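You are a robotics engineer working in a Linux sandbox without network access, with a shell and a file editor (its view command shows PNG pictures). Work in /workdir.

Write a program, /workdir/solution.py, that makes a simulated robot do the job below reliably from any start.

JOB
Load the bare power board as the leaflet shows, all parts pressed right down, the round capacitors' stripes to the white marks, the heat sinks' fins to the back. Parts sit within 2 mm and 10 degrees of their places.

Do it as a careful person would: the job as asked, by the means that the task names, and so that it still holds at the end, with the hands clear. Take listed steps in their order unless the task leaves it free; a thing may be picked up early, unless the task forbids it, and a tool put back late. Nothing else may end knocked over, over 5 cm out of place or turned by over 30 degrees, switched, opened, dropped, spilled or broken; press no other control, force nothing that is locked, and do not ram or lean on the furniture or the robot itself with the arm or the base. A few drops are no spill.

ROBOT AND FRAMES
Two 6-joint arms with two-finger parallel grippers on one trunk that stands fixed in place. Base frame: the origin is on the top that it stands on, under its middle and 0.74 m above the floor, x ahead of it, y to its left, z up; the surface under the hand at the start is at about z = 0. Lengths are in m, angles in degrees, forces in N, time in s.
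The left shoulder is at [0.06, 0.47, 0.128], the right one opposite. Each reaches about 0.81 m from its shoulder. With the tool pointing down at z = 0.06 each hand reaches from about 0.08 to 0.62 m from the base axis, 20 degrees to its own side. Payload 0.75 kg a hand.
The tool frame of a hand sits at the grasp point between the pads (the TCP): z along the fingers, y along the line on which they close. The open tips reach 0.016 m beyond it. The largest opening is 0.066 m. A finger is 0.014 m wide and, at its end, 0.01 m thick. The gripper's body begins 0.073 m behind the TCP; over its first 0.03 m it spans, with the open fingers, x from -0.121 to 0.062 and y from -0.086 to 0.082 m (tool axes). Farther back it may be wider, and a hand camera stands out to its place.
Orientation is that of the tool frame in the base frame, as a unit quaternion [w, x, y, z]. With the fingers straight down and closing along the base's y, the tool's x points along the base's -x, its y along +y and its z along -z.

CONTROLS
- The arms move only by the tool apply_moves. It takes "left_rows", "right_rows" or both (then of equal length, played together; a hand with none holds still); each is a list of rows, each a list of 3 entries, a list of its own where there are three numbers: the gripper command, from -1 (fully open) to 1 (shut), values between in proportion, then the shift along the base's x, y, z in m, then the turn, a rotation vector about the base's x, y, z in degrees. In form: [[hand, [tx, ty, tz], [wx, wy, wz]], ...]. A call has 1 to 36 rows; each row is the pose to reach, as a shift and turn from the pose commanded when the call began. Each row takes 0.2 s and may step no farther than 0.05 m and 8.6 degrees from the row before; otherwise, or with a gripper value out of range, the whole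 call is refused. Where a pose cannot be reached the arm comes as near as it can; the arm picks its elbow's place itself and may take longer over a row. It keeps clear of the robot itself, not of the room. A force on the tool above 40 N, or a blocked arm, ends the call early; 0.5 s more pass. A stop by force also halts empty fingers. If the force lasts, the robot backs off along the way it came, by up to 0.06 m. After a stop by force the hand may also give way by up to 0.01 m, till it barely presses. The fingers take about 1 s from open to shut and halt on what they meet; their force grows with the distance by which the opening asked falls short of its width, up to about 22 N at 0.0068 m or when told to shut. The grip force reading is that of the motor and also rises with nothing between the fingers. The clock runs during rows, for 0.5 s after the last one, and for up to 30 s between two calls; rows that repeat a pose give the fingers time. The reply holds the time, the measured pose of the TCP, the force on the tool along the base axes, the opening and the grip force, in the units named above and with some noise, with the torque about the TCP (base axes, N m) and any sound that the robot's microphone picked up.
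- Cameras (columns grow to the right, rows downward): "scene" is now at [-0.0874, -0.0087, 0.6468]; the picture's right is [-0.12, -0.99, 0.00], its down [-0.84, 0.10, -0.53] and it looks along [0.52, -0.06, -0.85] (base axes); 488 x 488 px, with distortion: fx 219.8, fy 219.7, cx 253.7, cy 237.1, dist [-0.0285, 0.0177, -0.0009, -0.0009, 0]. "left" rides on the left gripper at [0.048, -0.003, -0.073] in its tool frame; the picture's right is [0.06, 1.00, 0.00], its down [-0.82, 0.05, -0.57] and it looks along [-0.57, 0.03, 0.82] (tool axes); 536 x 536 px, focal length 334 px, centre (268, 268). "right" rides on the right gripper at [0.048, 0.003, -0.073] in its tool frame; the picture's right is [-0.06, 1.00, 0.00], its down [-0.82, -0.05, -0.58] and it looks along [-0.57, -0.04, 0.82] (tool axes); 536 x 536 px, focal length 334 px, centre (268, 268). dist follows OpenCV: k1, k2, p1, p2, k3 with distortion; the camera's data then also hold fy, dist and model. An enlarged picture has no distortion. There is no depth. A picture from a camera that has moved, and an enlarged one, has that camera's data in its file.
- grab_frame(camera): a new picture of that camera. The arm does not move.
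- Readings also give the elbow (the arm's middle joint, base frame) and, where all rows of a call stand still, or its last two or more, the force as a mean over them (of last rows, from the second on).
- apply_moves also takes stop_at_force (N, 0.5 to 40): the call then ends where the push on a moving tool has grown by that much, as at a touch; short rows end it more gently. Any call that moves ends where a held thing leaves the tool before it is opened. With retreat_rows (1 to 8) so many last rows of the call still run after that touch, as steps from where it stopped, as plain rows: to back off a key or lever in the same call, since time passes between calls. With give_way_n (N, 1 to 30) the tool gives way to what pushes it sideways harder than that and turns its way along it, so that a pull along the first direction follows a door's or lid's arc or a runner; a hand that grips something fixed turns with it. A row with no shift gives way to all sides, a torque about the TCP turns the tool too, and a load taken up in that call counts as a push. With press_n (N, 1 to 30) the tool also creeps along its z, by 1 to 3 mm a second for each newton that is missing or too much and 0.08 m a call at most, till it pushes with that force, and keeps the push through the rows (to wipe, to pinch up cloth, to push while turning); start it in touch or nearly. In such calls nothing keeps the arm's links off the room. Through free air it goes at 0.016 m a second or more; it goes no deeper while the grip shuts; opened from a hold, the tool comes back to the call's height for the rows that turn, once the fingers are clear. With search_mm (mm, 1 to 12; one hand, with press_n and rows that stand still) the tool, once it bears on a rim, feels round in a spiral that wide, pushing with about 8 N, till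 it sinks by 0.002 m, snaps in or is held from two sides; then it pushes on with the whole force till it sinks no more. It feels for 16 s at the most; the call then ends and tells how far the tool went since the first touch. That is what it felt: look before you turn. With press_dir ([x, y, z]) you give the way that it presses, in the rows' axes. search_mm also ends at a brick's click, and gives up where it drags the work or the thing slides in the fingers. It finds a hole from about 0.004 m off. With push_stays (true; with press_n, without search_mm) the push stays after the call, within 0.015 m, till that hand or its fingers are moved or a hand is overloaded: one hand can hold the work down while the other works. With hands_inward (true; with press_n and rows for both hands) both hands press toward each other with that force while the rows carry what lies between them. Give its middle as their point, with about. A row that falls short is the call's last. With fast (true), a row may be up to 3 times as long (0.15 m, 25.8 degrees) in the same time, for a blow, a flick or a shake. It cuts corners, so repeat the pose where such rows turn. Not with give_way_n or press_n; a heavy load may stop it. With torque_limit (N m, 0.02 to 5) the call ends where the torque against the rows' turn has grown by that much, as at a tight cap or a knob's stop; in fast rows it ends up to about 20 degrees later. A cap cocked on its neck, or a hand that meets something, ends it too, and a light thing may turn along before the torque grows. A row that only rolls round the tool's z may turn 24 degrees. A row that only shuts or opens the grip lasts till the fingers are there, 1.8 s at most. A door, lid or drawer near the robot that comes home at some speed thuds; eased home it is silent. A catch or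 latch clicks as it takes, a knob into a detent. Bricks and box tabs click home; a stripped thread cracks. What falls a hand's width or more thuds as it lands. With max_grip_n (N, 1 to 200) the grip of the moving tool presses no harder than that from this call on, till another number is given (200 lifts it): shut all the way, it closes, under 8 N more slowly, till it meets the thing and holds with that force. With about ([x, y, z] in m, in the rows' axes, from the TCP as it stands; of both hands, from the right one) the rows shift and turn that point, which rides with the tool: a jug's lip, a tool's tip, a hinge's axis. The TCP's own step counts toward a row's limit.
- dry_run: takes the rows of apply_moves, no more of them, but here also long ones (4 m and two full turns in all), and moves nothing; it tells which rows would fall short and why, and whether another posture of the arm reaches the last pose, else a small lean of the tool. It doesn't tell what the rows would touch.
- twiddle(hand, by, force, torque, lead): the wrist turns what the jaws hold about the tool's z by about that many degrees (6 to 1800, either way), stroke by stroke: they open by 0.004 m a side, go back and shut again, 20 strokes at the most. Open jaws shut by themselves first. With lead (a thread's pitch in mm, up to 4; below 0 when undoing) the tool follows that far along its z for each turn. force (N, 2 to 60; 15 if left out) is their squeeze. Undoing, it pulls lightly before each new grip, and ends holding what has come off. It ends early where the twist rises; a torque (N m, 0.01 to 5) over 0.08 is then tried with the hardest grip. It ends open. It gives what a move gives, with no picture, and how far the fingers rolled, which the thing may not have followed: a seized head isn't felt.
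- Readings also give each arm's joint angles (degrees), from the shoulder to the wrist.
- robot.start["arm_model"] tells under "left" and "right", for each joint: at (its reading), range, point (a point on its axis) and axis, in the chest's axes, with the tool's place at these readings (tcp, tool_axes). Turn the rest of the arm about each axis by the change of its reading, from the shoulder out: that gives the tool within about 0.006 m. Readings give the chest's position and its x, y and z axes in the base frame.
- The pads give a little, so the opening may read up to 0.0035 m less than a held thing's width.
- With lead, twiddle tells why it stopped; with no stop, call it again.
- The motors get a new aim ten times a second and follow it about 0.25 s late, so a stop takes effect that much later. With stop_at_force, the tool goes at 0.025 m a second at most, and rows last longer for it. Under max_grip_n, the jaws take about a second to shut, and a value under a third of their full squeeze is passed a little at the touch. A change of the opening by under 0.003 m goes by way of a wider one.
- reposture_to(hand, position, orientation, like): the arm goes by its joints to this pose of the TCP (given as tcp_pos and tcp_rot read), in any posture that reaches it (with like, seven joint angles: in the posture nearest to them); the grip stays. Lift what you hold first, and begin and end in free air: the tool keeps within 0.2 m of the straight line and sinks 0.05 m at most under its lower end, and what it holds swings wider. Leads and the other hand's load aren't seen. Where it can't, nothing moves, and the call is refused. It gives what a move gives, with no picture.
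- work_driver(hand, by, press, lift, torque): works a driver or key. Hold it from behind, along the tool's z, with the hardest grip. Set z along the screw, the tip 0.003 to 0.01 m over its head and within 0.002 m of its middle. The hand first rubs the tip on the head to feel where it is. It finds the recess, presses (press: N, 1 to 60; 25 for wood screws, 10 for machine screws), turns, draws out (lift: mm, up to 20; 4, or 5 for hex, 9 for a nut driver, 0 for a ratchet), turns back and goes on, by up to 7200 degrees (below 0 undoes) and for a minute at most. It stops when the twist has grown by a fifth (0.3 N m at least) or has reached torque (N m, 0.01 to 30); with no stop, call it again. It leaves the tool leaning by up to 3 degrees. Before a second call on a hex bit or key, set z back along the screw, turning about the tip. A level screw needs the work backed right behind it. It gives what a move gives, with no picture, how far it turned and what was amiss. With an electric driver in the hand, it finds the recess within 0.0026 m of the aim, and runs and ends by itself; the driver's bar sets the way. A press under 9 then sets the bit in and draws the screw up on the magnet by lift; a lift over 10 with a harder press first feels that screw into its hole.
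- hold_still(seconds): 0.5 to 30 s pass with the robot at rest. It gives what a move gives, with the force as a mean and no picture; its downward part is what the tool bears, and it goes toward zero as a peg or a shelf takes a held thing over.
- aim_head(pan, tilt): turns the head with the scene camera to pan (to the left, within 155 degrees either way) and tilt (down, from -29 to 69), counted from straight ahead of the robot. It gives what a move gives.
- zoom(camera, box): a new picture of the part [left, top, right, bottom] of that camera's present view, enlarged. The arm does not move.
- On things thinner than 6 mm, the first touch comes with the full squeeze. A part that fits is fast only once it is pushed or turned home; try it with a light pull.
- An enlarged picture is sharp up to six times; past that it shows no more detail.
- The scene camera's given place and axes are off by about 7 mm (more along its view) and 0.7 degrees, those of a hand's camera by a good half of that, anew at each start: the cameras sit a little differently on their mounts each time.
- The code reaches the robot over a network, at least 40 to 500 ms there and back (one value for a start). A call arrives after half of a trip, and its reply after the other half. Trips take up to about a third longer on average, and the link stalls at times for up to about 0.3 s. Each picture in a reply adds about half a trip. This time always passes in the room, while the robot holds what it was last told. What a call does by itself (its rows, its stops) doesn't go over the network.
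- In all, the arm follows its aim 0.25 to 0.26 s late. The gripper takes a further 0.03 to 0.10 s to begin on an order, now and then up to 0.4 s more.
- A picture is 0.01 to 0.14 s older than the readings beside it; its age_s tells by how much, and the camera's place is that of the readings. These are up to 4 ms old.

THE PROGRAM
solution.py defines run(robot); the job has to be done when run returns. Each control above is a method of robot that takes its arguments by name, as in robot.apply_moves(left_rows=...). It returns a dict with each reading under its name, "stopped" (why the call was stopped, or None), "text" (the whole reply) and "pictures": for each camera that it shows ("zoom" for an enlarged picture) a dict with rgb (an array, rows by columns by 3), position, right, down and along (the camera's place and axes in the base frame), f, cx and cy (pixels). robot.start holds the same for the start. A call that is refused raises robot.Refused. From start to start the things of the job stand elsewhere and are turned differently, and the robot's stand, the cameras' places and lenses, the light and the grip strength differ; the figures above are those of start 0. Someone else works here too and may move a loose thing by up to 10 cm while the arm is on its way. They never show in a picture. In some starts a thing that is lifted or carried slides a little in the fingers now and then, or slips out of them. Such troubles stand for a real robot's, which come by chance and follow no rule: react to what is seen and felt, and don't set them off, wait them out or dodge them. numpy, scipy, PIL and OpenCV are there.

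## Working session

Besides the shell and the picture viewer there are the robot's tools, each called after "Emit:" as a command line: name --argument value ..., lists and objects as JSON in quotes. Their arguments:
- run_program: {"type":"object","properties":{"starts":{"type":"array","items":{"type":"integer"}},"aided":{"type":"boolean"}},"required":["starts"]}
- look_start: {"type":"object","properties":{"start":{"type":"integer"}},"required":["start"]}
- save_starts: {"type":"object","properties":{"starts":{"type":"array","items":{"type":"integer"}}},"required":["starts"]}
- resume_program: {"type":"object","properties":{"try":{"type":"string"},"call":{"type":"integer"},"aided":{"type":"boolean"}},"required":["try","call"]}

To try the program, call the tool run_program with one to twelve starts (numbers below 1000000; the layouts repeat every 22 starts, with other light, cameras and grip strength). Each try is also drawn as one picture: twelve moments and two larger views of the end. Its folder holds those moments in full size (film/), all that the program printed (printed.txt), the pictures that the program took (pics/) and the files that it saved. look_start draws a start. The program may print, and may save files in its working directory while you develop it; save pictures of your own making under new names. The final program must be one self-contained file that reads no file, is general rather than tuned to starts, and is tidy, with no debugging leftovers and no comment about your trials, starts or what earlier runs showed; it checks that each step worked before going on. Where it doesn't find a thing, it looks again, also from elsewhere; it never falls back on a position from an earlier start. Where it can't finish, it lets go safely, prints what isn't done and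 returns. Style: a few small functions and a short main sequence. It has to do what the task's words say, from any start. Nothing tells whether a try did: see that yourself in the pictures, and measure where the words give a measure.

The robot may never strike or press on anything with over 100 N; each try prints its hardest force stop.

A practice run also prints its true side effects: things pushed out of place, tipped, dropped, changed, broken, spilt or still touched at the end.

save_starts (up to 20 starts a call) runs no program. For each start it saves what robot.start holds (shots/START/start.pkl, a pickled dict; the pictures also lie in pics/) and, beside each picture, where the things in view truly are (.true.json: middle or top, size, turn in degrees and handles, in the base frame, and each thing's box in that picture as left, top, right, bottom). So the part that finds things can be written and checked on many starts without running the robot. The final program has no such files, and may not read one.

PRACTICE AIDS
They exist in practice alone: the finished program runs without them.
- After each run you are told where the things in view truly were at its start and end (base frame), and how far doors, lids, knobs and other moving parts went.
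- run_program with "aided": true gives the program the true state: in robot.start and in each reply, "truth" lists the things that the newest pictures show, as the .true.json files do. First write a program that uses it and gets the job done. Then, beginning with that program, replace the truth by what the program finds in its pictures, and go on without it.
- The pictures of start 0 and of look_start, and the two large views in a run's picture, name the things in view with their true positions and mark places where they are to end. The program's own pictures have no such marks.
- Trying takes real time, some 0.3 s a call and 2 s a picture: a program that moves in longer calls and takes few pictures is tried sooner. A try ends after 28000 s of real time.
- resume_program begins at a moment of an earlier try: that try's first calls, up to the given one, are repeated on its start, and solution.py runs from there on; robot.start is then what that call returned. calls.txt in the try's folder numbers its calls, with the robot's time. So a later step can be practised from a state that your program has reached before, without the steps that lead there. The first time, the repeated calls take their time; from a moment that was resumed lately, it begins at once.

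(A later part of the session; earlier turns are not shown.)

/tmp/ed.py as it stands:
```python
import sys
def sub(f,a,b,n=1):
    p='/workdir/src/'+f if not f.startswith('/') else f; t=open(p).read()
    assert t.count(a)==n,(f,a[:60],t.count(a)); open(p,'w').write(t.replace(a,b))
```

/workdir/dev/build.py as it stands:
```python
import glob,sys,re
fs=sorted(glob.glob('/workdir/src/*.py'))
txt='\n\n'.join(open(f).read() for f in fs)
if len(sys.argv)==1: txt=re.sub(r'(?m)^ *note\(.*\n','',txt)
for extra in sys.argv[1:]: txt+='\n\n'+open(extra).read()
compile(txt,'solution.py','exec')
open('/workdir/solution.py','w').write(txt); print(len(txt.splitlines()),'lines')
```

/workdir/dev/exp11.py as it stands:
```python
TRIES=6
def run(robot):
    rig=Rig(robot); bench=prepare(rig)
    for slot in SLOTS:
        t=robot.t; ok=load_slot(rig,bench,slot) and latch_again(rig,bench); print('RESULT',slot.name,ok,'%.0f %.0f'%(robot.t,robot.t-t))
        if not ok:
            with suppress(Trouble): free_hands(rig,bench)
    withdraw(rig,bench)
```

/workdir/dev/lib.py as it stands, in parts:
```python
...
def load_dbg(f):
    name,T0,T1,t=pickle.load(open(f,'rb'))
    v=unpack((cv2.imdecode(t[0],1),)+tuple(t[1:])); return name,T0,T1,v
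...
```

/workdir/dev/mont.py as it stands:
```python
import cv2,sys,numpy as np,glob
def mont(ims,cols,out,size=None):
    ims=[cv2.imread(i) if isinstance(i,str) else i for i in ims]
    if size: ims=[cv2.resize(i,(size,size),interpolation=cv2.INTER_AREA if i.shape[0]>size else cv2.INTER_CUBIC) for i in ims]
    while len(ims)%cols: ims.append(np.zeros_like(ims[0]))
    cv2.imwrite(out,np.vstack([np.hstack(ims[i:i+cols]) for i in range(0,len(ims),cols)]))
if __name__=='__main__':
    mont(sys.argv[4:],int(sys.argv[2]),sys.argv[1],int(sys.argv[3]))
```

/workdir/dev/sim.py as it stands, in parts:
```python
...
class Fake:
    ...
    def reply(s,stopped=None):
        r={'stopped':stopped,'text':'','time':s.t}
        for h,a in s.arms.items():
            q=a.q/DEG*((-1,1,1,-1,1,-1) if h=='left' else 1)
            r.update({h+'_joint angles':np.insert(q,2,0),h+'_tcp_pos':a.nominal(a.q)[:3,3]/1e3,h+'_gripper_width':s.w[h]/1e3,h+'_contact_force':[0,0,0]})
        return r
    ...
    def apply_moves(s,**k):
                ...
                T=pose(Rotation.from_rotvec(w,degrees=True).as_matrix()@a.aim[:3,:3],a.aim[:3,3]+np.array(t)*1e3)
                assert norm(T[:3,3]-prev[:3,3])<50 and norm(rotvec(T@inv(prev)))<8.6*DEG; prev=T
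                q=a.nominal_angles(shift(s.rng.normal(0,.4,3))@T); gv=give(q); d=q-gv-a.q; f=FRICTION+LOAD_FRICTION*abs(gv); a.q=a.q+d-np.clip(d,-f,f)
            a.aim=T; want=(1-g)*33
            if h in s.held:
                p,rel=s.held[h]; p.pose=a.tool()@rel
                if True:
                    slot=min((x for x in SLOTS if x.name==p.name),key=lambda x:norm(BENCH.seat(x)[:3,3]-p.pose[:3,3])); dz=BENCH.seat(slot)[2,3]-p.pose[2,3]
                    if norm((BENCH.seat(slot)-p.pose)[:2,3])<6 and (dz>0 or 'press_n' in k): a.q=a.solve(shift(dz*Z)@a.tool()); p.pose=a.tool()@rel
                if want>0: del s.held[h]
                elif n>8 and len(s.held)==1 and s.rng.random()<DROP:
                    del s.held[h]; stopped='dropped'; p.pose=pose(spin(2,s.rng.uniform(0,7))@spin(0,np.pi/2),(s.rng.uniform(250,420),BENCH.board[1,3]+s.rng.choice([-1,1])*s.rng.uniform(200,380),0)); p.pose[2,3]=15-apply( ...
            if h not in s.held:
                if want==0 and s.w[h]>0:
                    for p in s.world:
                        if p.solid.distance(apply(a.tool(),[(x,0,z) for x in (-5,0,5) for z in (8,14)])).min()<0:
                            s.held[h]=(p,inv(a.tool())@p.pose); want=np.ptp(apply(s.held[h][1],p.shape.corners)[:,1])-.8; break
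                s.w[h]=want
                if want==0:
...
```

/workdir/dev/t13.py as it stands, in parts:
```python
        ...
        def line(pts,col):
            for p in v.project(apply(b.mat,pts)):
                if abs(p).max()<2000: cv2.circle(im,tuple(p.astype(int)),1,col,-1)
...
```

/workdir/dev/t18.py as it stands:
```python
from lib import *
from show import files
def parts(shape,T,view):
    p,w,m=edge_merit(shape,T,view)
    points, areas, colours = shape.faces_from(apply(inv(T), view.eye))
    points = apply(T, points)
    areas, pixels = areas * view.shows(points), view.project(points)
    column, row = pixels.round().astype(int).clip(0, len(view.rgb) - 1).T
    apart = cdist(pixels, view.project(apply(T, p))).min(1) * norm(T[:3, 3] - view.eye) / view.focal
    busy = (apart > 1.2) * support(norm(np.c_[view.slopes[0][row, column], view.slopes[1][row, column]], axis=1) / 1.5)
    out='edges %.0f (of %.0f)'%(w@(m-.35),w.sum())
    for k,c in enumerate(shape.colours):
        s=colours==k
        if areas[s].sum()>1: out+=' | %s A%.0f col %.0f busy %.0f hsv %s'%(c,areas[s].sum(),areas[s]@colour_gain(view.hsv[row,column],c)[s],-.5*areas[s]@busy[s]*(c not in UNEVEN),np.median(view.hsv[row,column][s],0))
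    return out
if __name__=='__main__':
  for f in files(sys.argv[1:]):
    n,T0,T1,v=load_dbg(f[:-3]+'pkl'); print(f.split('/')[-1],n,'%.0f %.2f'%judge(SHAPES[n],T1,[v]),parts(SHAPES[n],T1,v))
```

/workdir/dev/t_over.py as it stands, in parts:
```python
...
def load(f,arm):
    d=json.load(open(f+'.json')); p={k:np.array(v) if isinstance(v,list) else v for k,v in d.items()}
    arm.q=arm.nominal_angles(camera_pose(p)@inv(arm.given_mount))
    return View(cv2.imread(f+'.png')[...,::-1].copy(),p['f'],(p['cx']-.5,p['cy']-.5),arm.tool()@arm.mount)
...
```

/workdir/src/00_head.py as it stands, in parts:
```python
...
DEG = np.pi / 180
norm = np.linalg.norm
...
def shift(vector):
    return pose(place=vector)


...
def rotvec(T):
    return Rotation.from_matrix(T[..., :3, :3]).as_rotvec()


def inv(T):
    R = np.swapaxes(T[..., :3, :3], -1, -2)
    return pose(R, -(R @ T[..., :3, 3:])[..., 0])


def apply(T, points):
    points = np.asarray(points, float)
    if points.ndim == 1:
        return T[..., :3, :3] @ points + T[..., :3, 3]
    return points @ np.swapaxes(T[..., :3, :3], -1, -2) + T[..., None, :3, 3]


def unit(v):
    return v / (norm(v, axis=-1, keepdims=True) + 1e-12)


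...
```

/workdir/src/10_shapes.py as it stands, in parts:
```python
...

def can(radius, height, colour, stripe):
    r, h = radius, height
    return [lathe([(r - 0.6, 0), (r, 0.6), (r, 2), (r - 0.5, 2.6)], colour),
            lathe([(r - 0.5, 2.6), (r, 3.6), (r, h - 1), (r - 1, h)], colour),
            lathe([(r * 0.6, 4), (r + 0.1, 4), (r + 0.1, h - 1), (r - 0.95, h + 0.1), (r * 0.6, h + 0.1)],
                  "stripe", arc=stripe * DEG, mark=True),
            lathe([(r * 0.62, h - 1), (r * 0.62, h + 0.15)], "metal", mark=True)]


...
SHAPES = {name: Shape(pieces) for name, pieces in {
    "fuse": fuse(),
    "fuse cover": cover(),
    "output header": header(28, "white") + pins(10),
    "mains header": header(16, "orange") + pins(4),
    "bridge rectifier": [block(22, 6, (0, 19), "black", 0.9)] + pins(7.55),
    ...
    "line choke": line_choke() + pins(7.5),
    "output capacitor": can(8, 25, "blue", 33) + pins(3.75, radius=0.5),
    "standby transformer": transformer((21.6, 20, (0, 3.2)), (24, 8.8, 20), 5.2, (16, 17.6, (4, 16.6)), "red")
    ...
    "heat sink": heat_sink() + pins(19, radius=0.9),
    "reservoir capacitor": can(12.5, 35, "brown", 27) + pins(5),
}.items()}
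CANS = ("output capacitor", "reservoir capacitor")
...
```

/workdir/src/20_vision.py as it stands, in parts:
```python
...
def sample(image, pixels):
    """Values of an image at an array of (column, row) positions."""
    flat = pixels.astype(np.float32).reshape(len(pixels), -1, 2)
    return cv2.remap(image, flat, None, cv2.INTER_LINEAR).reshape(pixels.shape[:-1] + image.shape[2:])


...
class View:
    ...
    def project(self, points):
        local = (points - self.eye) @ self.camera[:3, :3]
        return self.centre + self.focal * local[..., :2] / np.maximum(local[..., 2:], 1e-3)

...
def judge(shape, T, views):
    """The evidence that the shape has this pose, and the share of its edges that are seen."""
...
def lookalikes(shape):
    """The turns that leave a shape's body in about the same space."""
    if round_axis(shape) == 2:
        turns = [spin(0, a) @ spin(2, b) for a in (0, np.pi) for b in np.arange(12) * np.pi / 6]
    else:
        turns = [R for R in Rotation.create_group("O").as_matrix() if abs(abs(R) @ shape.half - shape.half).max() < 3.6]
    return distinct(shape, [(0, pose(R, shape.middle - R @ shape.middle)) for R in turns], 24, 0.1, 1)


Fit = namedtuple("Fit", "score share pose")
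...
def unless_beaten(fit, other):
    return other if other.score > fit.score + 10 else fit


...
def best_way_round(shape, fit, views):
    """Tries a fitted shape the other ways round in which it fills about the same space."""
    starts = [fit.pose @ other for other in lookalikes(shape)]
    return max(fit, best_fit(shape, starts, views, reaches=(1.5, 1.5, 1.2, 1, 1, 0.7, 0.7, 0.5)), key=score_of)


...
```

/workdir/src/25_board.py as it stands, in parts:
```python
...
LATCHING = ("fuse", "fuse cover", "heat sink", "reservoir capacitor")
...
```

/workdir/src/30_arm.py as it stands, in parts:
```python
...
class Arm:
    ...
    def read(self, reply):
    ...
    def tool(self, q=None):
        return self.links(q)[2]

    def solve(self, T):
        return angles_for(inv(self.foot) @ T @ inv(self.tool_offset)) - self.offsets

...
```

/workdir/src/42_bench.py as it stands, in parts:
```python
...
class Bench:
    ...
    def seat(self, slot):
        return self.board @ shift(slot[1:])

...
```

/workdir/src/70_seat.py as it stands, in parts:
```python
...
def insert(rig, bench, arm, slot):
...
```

```bash
cd /workdir/dev; python3 - <<'E'
t=open('sim.py').read()
t=t.replace("""if norm((BENCH.seat(slot)-p.pose)[:2,3])<6 and (dz>0 or 'press_n' in k): a.q=a.solve(shift(dz*Z)@a.tool()); p.pose=a.tool()@rel""",
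"""if norm((BENCH.seat(slot)-p.pose)[:2,3])<6 and (dz>0 or 'press_n' in k):
                        a.q=a.solve(shift((BENCH.seat(slot)-p.pose)[:3,3])@a.tool()); p.pose=a.tool()@rel
                        if p.name in LATCHING and not hasattr(p,'snapped'): p.snapped=1; s.text='heard: snap'""")
t=t.replace("r={'stopped':stopped,'text':'','time':s.t}","r={'stopped':stopped,'text':getattr(s,'text',''),'time':s.t}; s.text=''")
open('sim.py','w').write(t)
E
(time timeout 550 python3 sim.py 3 0.02) 2>&1 | tail -30; python3 t18.py 025s17:1197 025s13:1131
```

```text
all parts are seated
sim time 1129 calls 611 cpu 93

real	1m34.863s
user	1m32.513s
sys	0m2.071s
0295_inspect.jpg reservoir capacitor 85 0.76 edges 90 (of 219) | brown A446 col 17 busy -16 hsv [18.    0.51  0.2 ] | metal A82 col -0 busy -0 hsv [31.37  0.16  0.43] | stripe A269 col -24 busy -2 hsv [29.13  0.42  0.52]
0296_other way.jpg reservoir capacitor 75 0.86 edges 92 (of 181) | brown A681 col 12 busy -26 hsv [21.8   0.46  0.22] | metal A82 col -0 busy -0 hsv [30.97  0.16  0.43] | stripe A36 col -3 busy -0 hsv [16.98  0.39  0.16]
0283_inspect.jpg reservoir capacitor 53 0.70 edges 77 (of 223) | brown A478 col 13 busy -24 hsv [18.25  0.42  0.19] | metal A32 col -0 busy -0 hsv [33.33  0.07  0.52] | stripe A264 col -22 busy -6 hsv [29.64  0.39  0.4 ]
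0284_other way.jpg reservoir capacitor 67 0.85 edges 89 (of 180) | brown A718 col 10 busy -30 hsv [21.31  0.42  0.26] | metal A32 col -0 busy -0 hsv [33.3   0.07  0.52] | stripe A29 col -2 busy 0 hsv [19.85  0.27  0.27]
```

```bash
cd /workdir/dev; python3 show.py 450 2 025s17:1197 025s13:1131; grep -n -E "^(1128|113[0-9]) " ../runs/025_start13/log.txt | cut -c1-200
```

```text
760:1128 2193 inspect reservoir capacitor 70 0.73 at (4.5 0.3 16.1) moved (-1.1 0.3 0.3) (-0.1 -0.4 -0.1)
761:1130 2202 print 45.84 0.94 (0.4 -0.7 -0.3)(-0.0 -0.0 -0.0)
762:1131 2202 inspect reservoir capacitor 39 0.69 at (4.3 0.4 16.3) moved (-0.2 0.1 0.2) (-0.5 -0.2 -0.6)
763:1131 2202 other way reservoir capacitor 68 0.84 at (4.3 0.5 16.5) moved (-0.3 0.2 0.4) (-39.3 -0.2 -40.1)
765:1131 2202 checkpoint ==== filled 17 loose 4 cpu 826 rss 246 wall 18:16
766:1131 2202 pass 16.00 (-0.0 -1.0 0.0) (-0.9 0.0 0.5) (0.2 0.0 8.1)
767:1135 2222 inspect reservoir capacitor 53 0.84 at (4.3 0.5 16.3) moved (0.1 0.0 -0.1) (-0.1 0.4 0.1)
768:1136 2222 again reservoir capacitor 38 0.63 at (343.1 -157.4 128.5) moved (1.4 -1.4 0.9) (-1.2 0.9 0.0)
```

View /tmp/m.png

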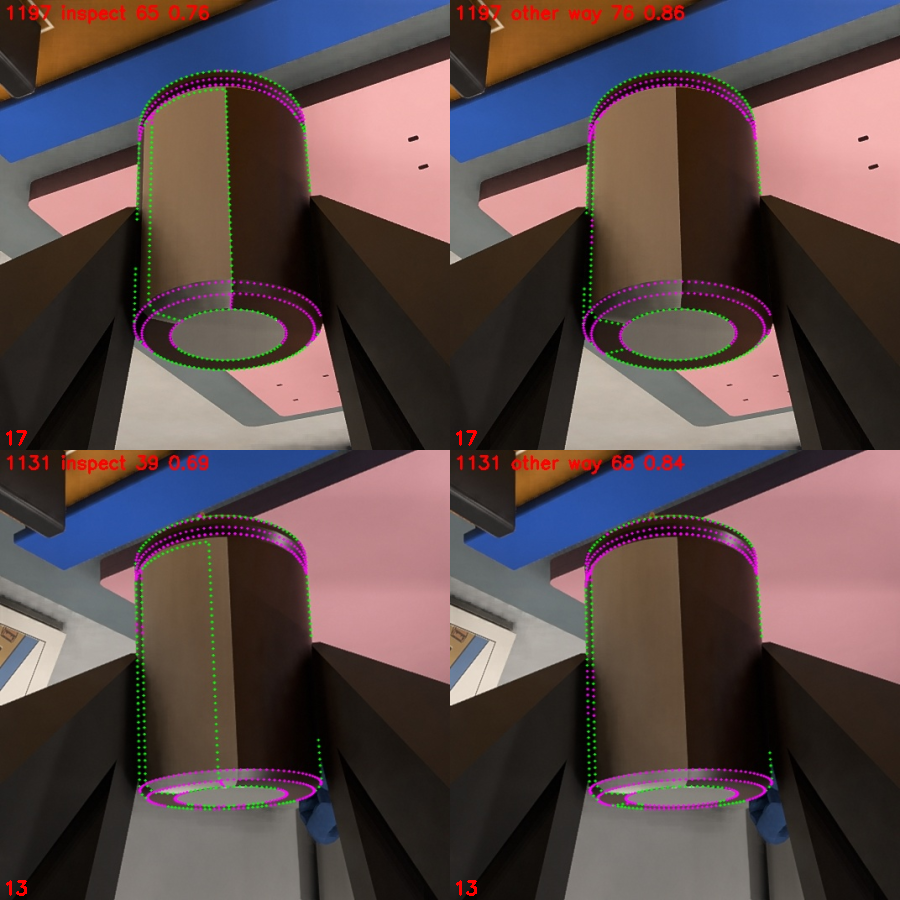

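```bash
cd /workdir/dev; python3 - <<'E'
import sys; sys.path.insert(0,'/tmp')
from ed import sub
sub('20_vision.py','''for a in (0, np.pi) for b in np.arange(12) * np.pi / 6]
    else:''','''for a in (0, np.pi) for b in np.arange(24) * np.pi / 12]
    else:''')
sub('20_vision.py','for R in turns], 24, 0.1, 1)','for R in turns], 48, 0.1, 1)')
E
cat > t22.py <<'E'
from lib import *
from show import files
import re
# all logged in-hand views of cans: does best_way_round change the turn?
n_=0
for f in sorted(glob.glob('/workdir/runs/025*/dbg/*_inspect.pkl')):
    n,T0,T1,v=load_dbg(f)
    if n not in CANS: continue
    sh=SHAPES[n]; fit=Fit(*judge(sh,T1,[v]),T1); t=time.process_time(); b=unless_beaten(fit,best_way_round(sh,fit,[v])); t=time.process_time()-t
    n_+=1
    if b is not fit: print(f[14:],n,'%.0f %.2f -> %.0f %.2f'%(fit[:2]+b[:2]),rotvec(inv(T1)@b.pose)/DEG,'%.1f s'%t)
print(n_)
E
time python3 t22.py
```

```text
Still running in the background as job /tmp/bash_jobs.1000/2834dad2976e (pid 4552).
```

```bash
cat /tmp/bash_jobs.1000/2834dad2976e/stdout; ls /workdir/runs/025*/dbg/*_inspect.pkl | wc -l
```

```text
659
```

```bash
cat /tmp/bash_jobs.1000/2834dad2976e/stdout /tmp/bash_jobs.1000/2834dad2976e/stderr
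```

```text
025_start13/dbg/0282_inspect.pkl reservoir capacitor 68 0.73 -> 87 0.75 [  0.04  -0.05 -10.6 ] 4.1 s
025_start13/dbg/0283_inspect.pkl reservoir capacitor 53 0.70 -> 67 0.84 [ 0.04 -0.04 55.14] 4.1 s
025_start13/dbg/0287_inspect.pkl reservoir capacitor 32 0.63 -> 72 0.77 [ -0.1   -0.06 -54.76] 3.9 s
025_start13/dbg/0301_inspect.pkl reservoir capacitor 44 0.84 -> 55 0.84 [  0.26  -1.48 163.65] 3.5 s
025_start13/dbg/0303_inspect.pkl reservoir capacitor 43 0.83 -> 55 0.83 [  0.27  -1.64 164.22] 3.7 s
025_start16/dbg/0354_inspect.pkl reservoir capacitor 66 0.73 -> 77 0.74 [ -0.07  -0.02 -10.37] 3.8 s
025_start16/dbg/0355_inspect.pkl reservoir capacitor 69 0.73 -> 84 0.75 [ -0.06  -0.09 -10.6 ] 3.7 s
025_start16/dbg/0356_inspect.pkl reservoir capacitor 70 0.75 -> 81 0.76 [ -0.03  -0.09 -10.66] 3.8 s
025_start16/dbg/0366_inspect.pkl reservoir capacitor 66 0.76 -> 87 0.82 [ -0.05  -0.08 -10.59] 3.8 s
025_start16/dbg/0367_inspect.pkl reservoir capacitor 60 0.78 -> 79 0.82 [ -0.07  -0.08 -11.33] 3.7 s
025_start17/dbg/0297_inspect.pkl reservoir capacitor 63 0.87 -> 83 0.75 [ -0.08   0.06 -65.  ] 4.1 s
025_start17/dbg/0299_inspect.pkl reservoir capacitor 17 0.71 -> 56 0.68 [  0.2   -0.49 -63.09] 3.8 s
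025_start17/dbg/0303_inspect.pkl reservoir capacitor 79 0.75 -> 91 0.78 [-0.02 -0.06 -9.93] 4.1 s
025_start17/dbg/0308_inspect.pkl reservoir capacitor 61 0.69 -> 92 0.79 [  0.11   0.12 -56.17] 4.0 s
025_start17/dbg/0312_inspect.pkl reservoir capacitor 33 0.68 -> 75 0.82 [-0.44 -0.29 94.34] 4.4 s
025_start17/dbg/0316_inspect.pkl reservoir capacitor 57 0.65 -> 90 0.78 [ -0.03  -0.   -55.01] 4.2 s
025_start17/dbg/0323_inspect.pkl reservoir capacitor 40 0.82 -> 53 0.76 [  0.06  -0.01 169.14] 4.0 s
025_start17/dbg/0355_inspect.pkl reservoir capacitor 69 0.76 -> 85 0.79 [-0.08 -0.16 -9.31] 3.7 s
025_start17/dbg/0357_inspect.pkl reservoir capacitor 58 0.78 -> 75 0.75 [ -0.07  -0.06 -64.56] 3.7 s
025_start17/dbg/0366_inspect.pkl reservoir capacitor 33 0.81 -> 48 0.82 [  0.1    0.   167.69] 3.8 s
025_start2/dbg/0202_inspect.pkl output capacitor 37 0.78 -> 56 0.87 [  0.24   0.34 -13.73] 2.9 s
025_start2/dbg/0267_inspect.pkl reservoir capacitor 35 0.84 -> 51 0.87 [-0.07  0.07  5.55] 3.6 s
025_start9/dbg/0239_inspect.pkl output capacitor 47 0.77 -> 63 0.86 [ 0.11  0.16 21.16] 3.1 s
171

real	10m1.854s
user	9m57.334s
sys	0m0.393s
```

```bash
cd /workdir/dev; cat > t23.py <<'E'
from lib import *
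name=sys.argv[1]; out=[]
for f in sorted(glob.glob('/workdir/runs/02[2-6]*/dbg/*.pkl')):
    n,T0,T1,t=pickle.load(open(f,'rb'))
    if n!=name: continue
    eye=apply(inv(T1),t[3][:3,3]); d=unit(eye-SHAPES[n].middle)
    if d[0]>0.6 and abs(np.arctan2(d[1],d[0]))<25*DEG and norm(eye)<190:
        n,T0,T1,v=load_dbg(f)
        if judge(SHAPES[n],T1,[v])[1]<.65: continue
        r,h=SHAPES[n].half[0]-.1,2*SHAPES[n].half[2]
        a=np.arange(-90,90,.5)*DEG; prof=[(r,z) for z in np.arange(0,h-1,.25)]+[(r-x,h-1+x) for x in np.arange(0,1,.2)]+[(x,h) for x in np.arange(r-1,r*.5,-.2)]
        P=np.array([[(rr*np.cos(b),rr*np.sin(b),z) for b in a] for rr,z in prof[::-1]])
        im=sample(v.rgb,v.project(apply(T1,P)))[...,::-1].copy(); im=(255*(im/255.)**.6).astype(np.uint8)
        for g in (-45,-30,-15,0,15,30,45): cv2.line(im,(180+2*g,len(im)-10),(180+2*g,len(im)),(0,0,255),1)
        cv2.putText(im,f[14:].replace('/dbg/',' ')[:-4],(2,len(im)-14),0,.4,(0,255,0),1); out.append(im)
print(len(out)); out=out[::max(1,len(out)//21)][:21]
while len(out)%3: out.append(out[0]*0)
cv2.imwrite('/tmp/m.png',np.vstack([np.hstack(out[i:i+3]) for i in range(0,len(out),3)]))
E
python3 t23.py "reservoir capacitor"
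```

```text
18
```

View /tmp/m.png

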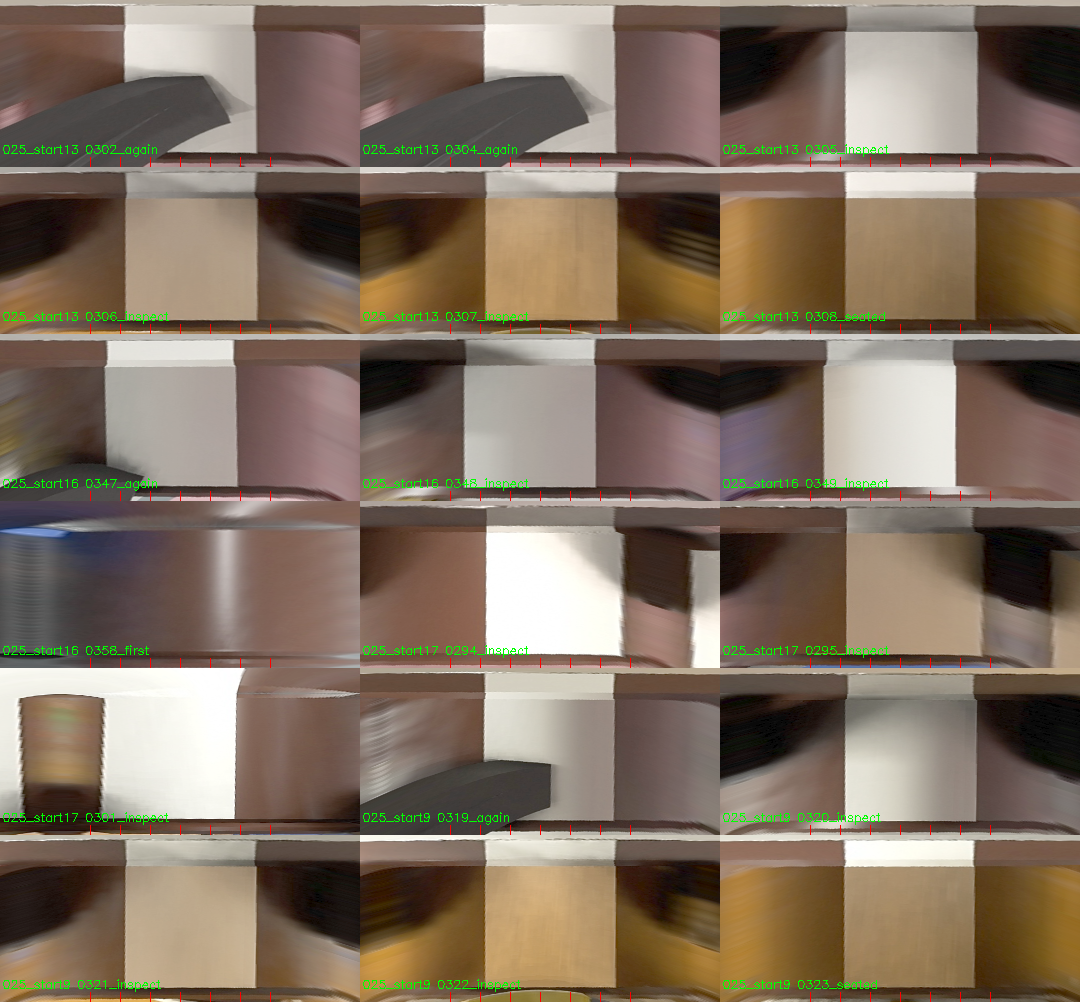

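```bash
cd /workdir/dev; python3 t23.py "output capacitor"; python3 - <<'E'
import sys; sys.path.insert(0,'/tmp')
from ed import sub
sub('10_shapes.py','def can(radius, height, colour, stripe):','def can(radius, height, colour):')
sub('10_shapes.py','arc=stripe * DEG','arc=32.7 * DEG')
sub('10_shapes.py','can(8, 25, "blue", 33)','can(8, 25, "blue")')
sub('10_shapes.py','can(12.5, 35, "brown", 27)','can(12.5, 35, "brown")')
E
```

```text
8
```

View /tmp/m.png

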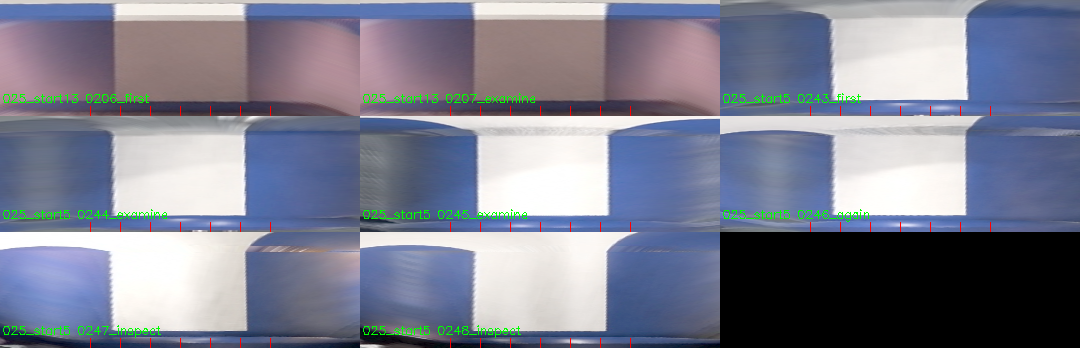

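```bash
cd /workdir; cat > dev/watch.py <<'E'
import glob,sys,time,re,os
run=sys.argv[1]
for _ in range(600):
    time.sleep(20); bad=0; logs=glob.glob(f'/workdir/runs/{run}_*/log.txt')
    for f in logs:
        t=open(f).read(); head=t.split('RESULT output header')[0]
        n=re.findall(r'heard heard.* (-?\d+)$',head,re.M)
        bad+='Traceback' in t or 'RESULT fuse False' in t or 'RESULT fuse cover False' in t or ('RESULT output header' in t and (not n or n[-1]!='2'))
    if bad>=4: open('/workdir/STOP','w'); print('stopped'); break
    if logs and all('RESULT relay' in open(f).read() or 'Traceback' in open(f).read() for f in logs): break
E
python3 dev/build.py dev/exp11.py dev/harness.py; rm -f STOP; du -sh runs; df -h /workdir | tail -1; free -m; (nohup python3 dev/watch.py 027 >/tmp/watch.out 2>&1 &)
```

```text
2452 lines
2.1G	runs
/dev/vda        252G  3.7G   78G   5% /
               total        used        free      shared  buff/cache   available
Mem:            3987         361        3374          13         491        3626
Swap:              0           0           0
```

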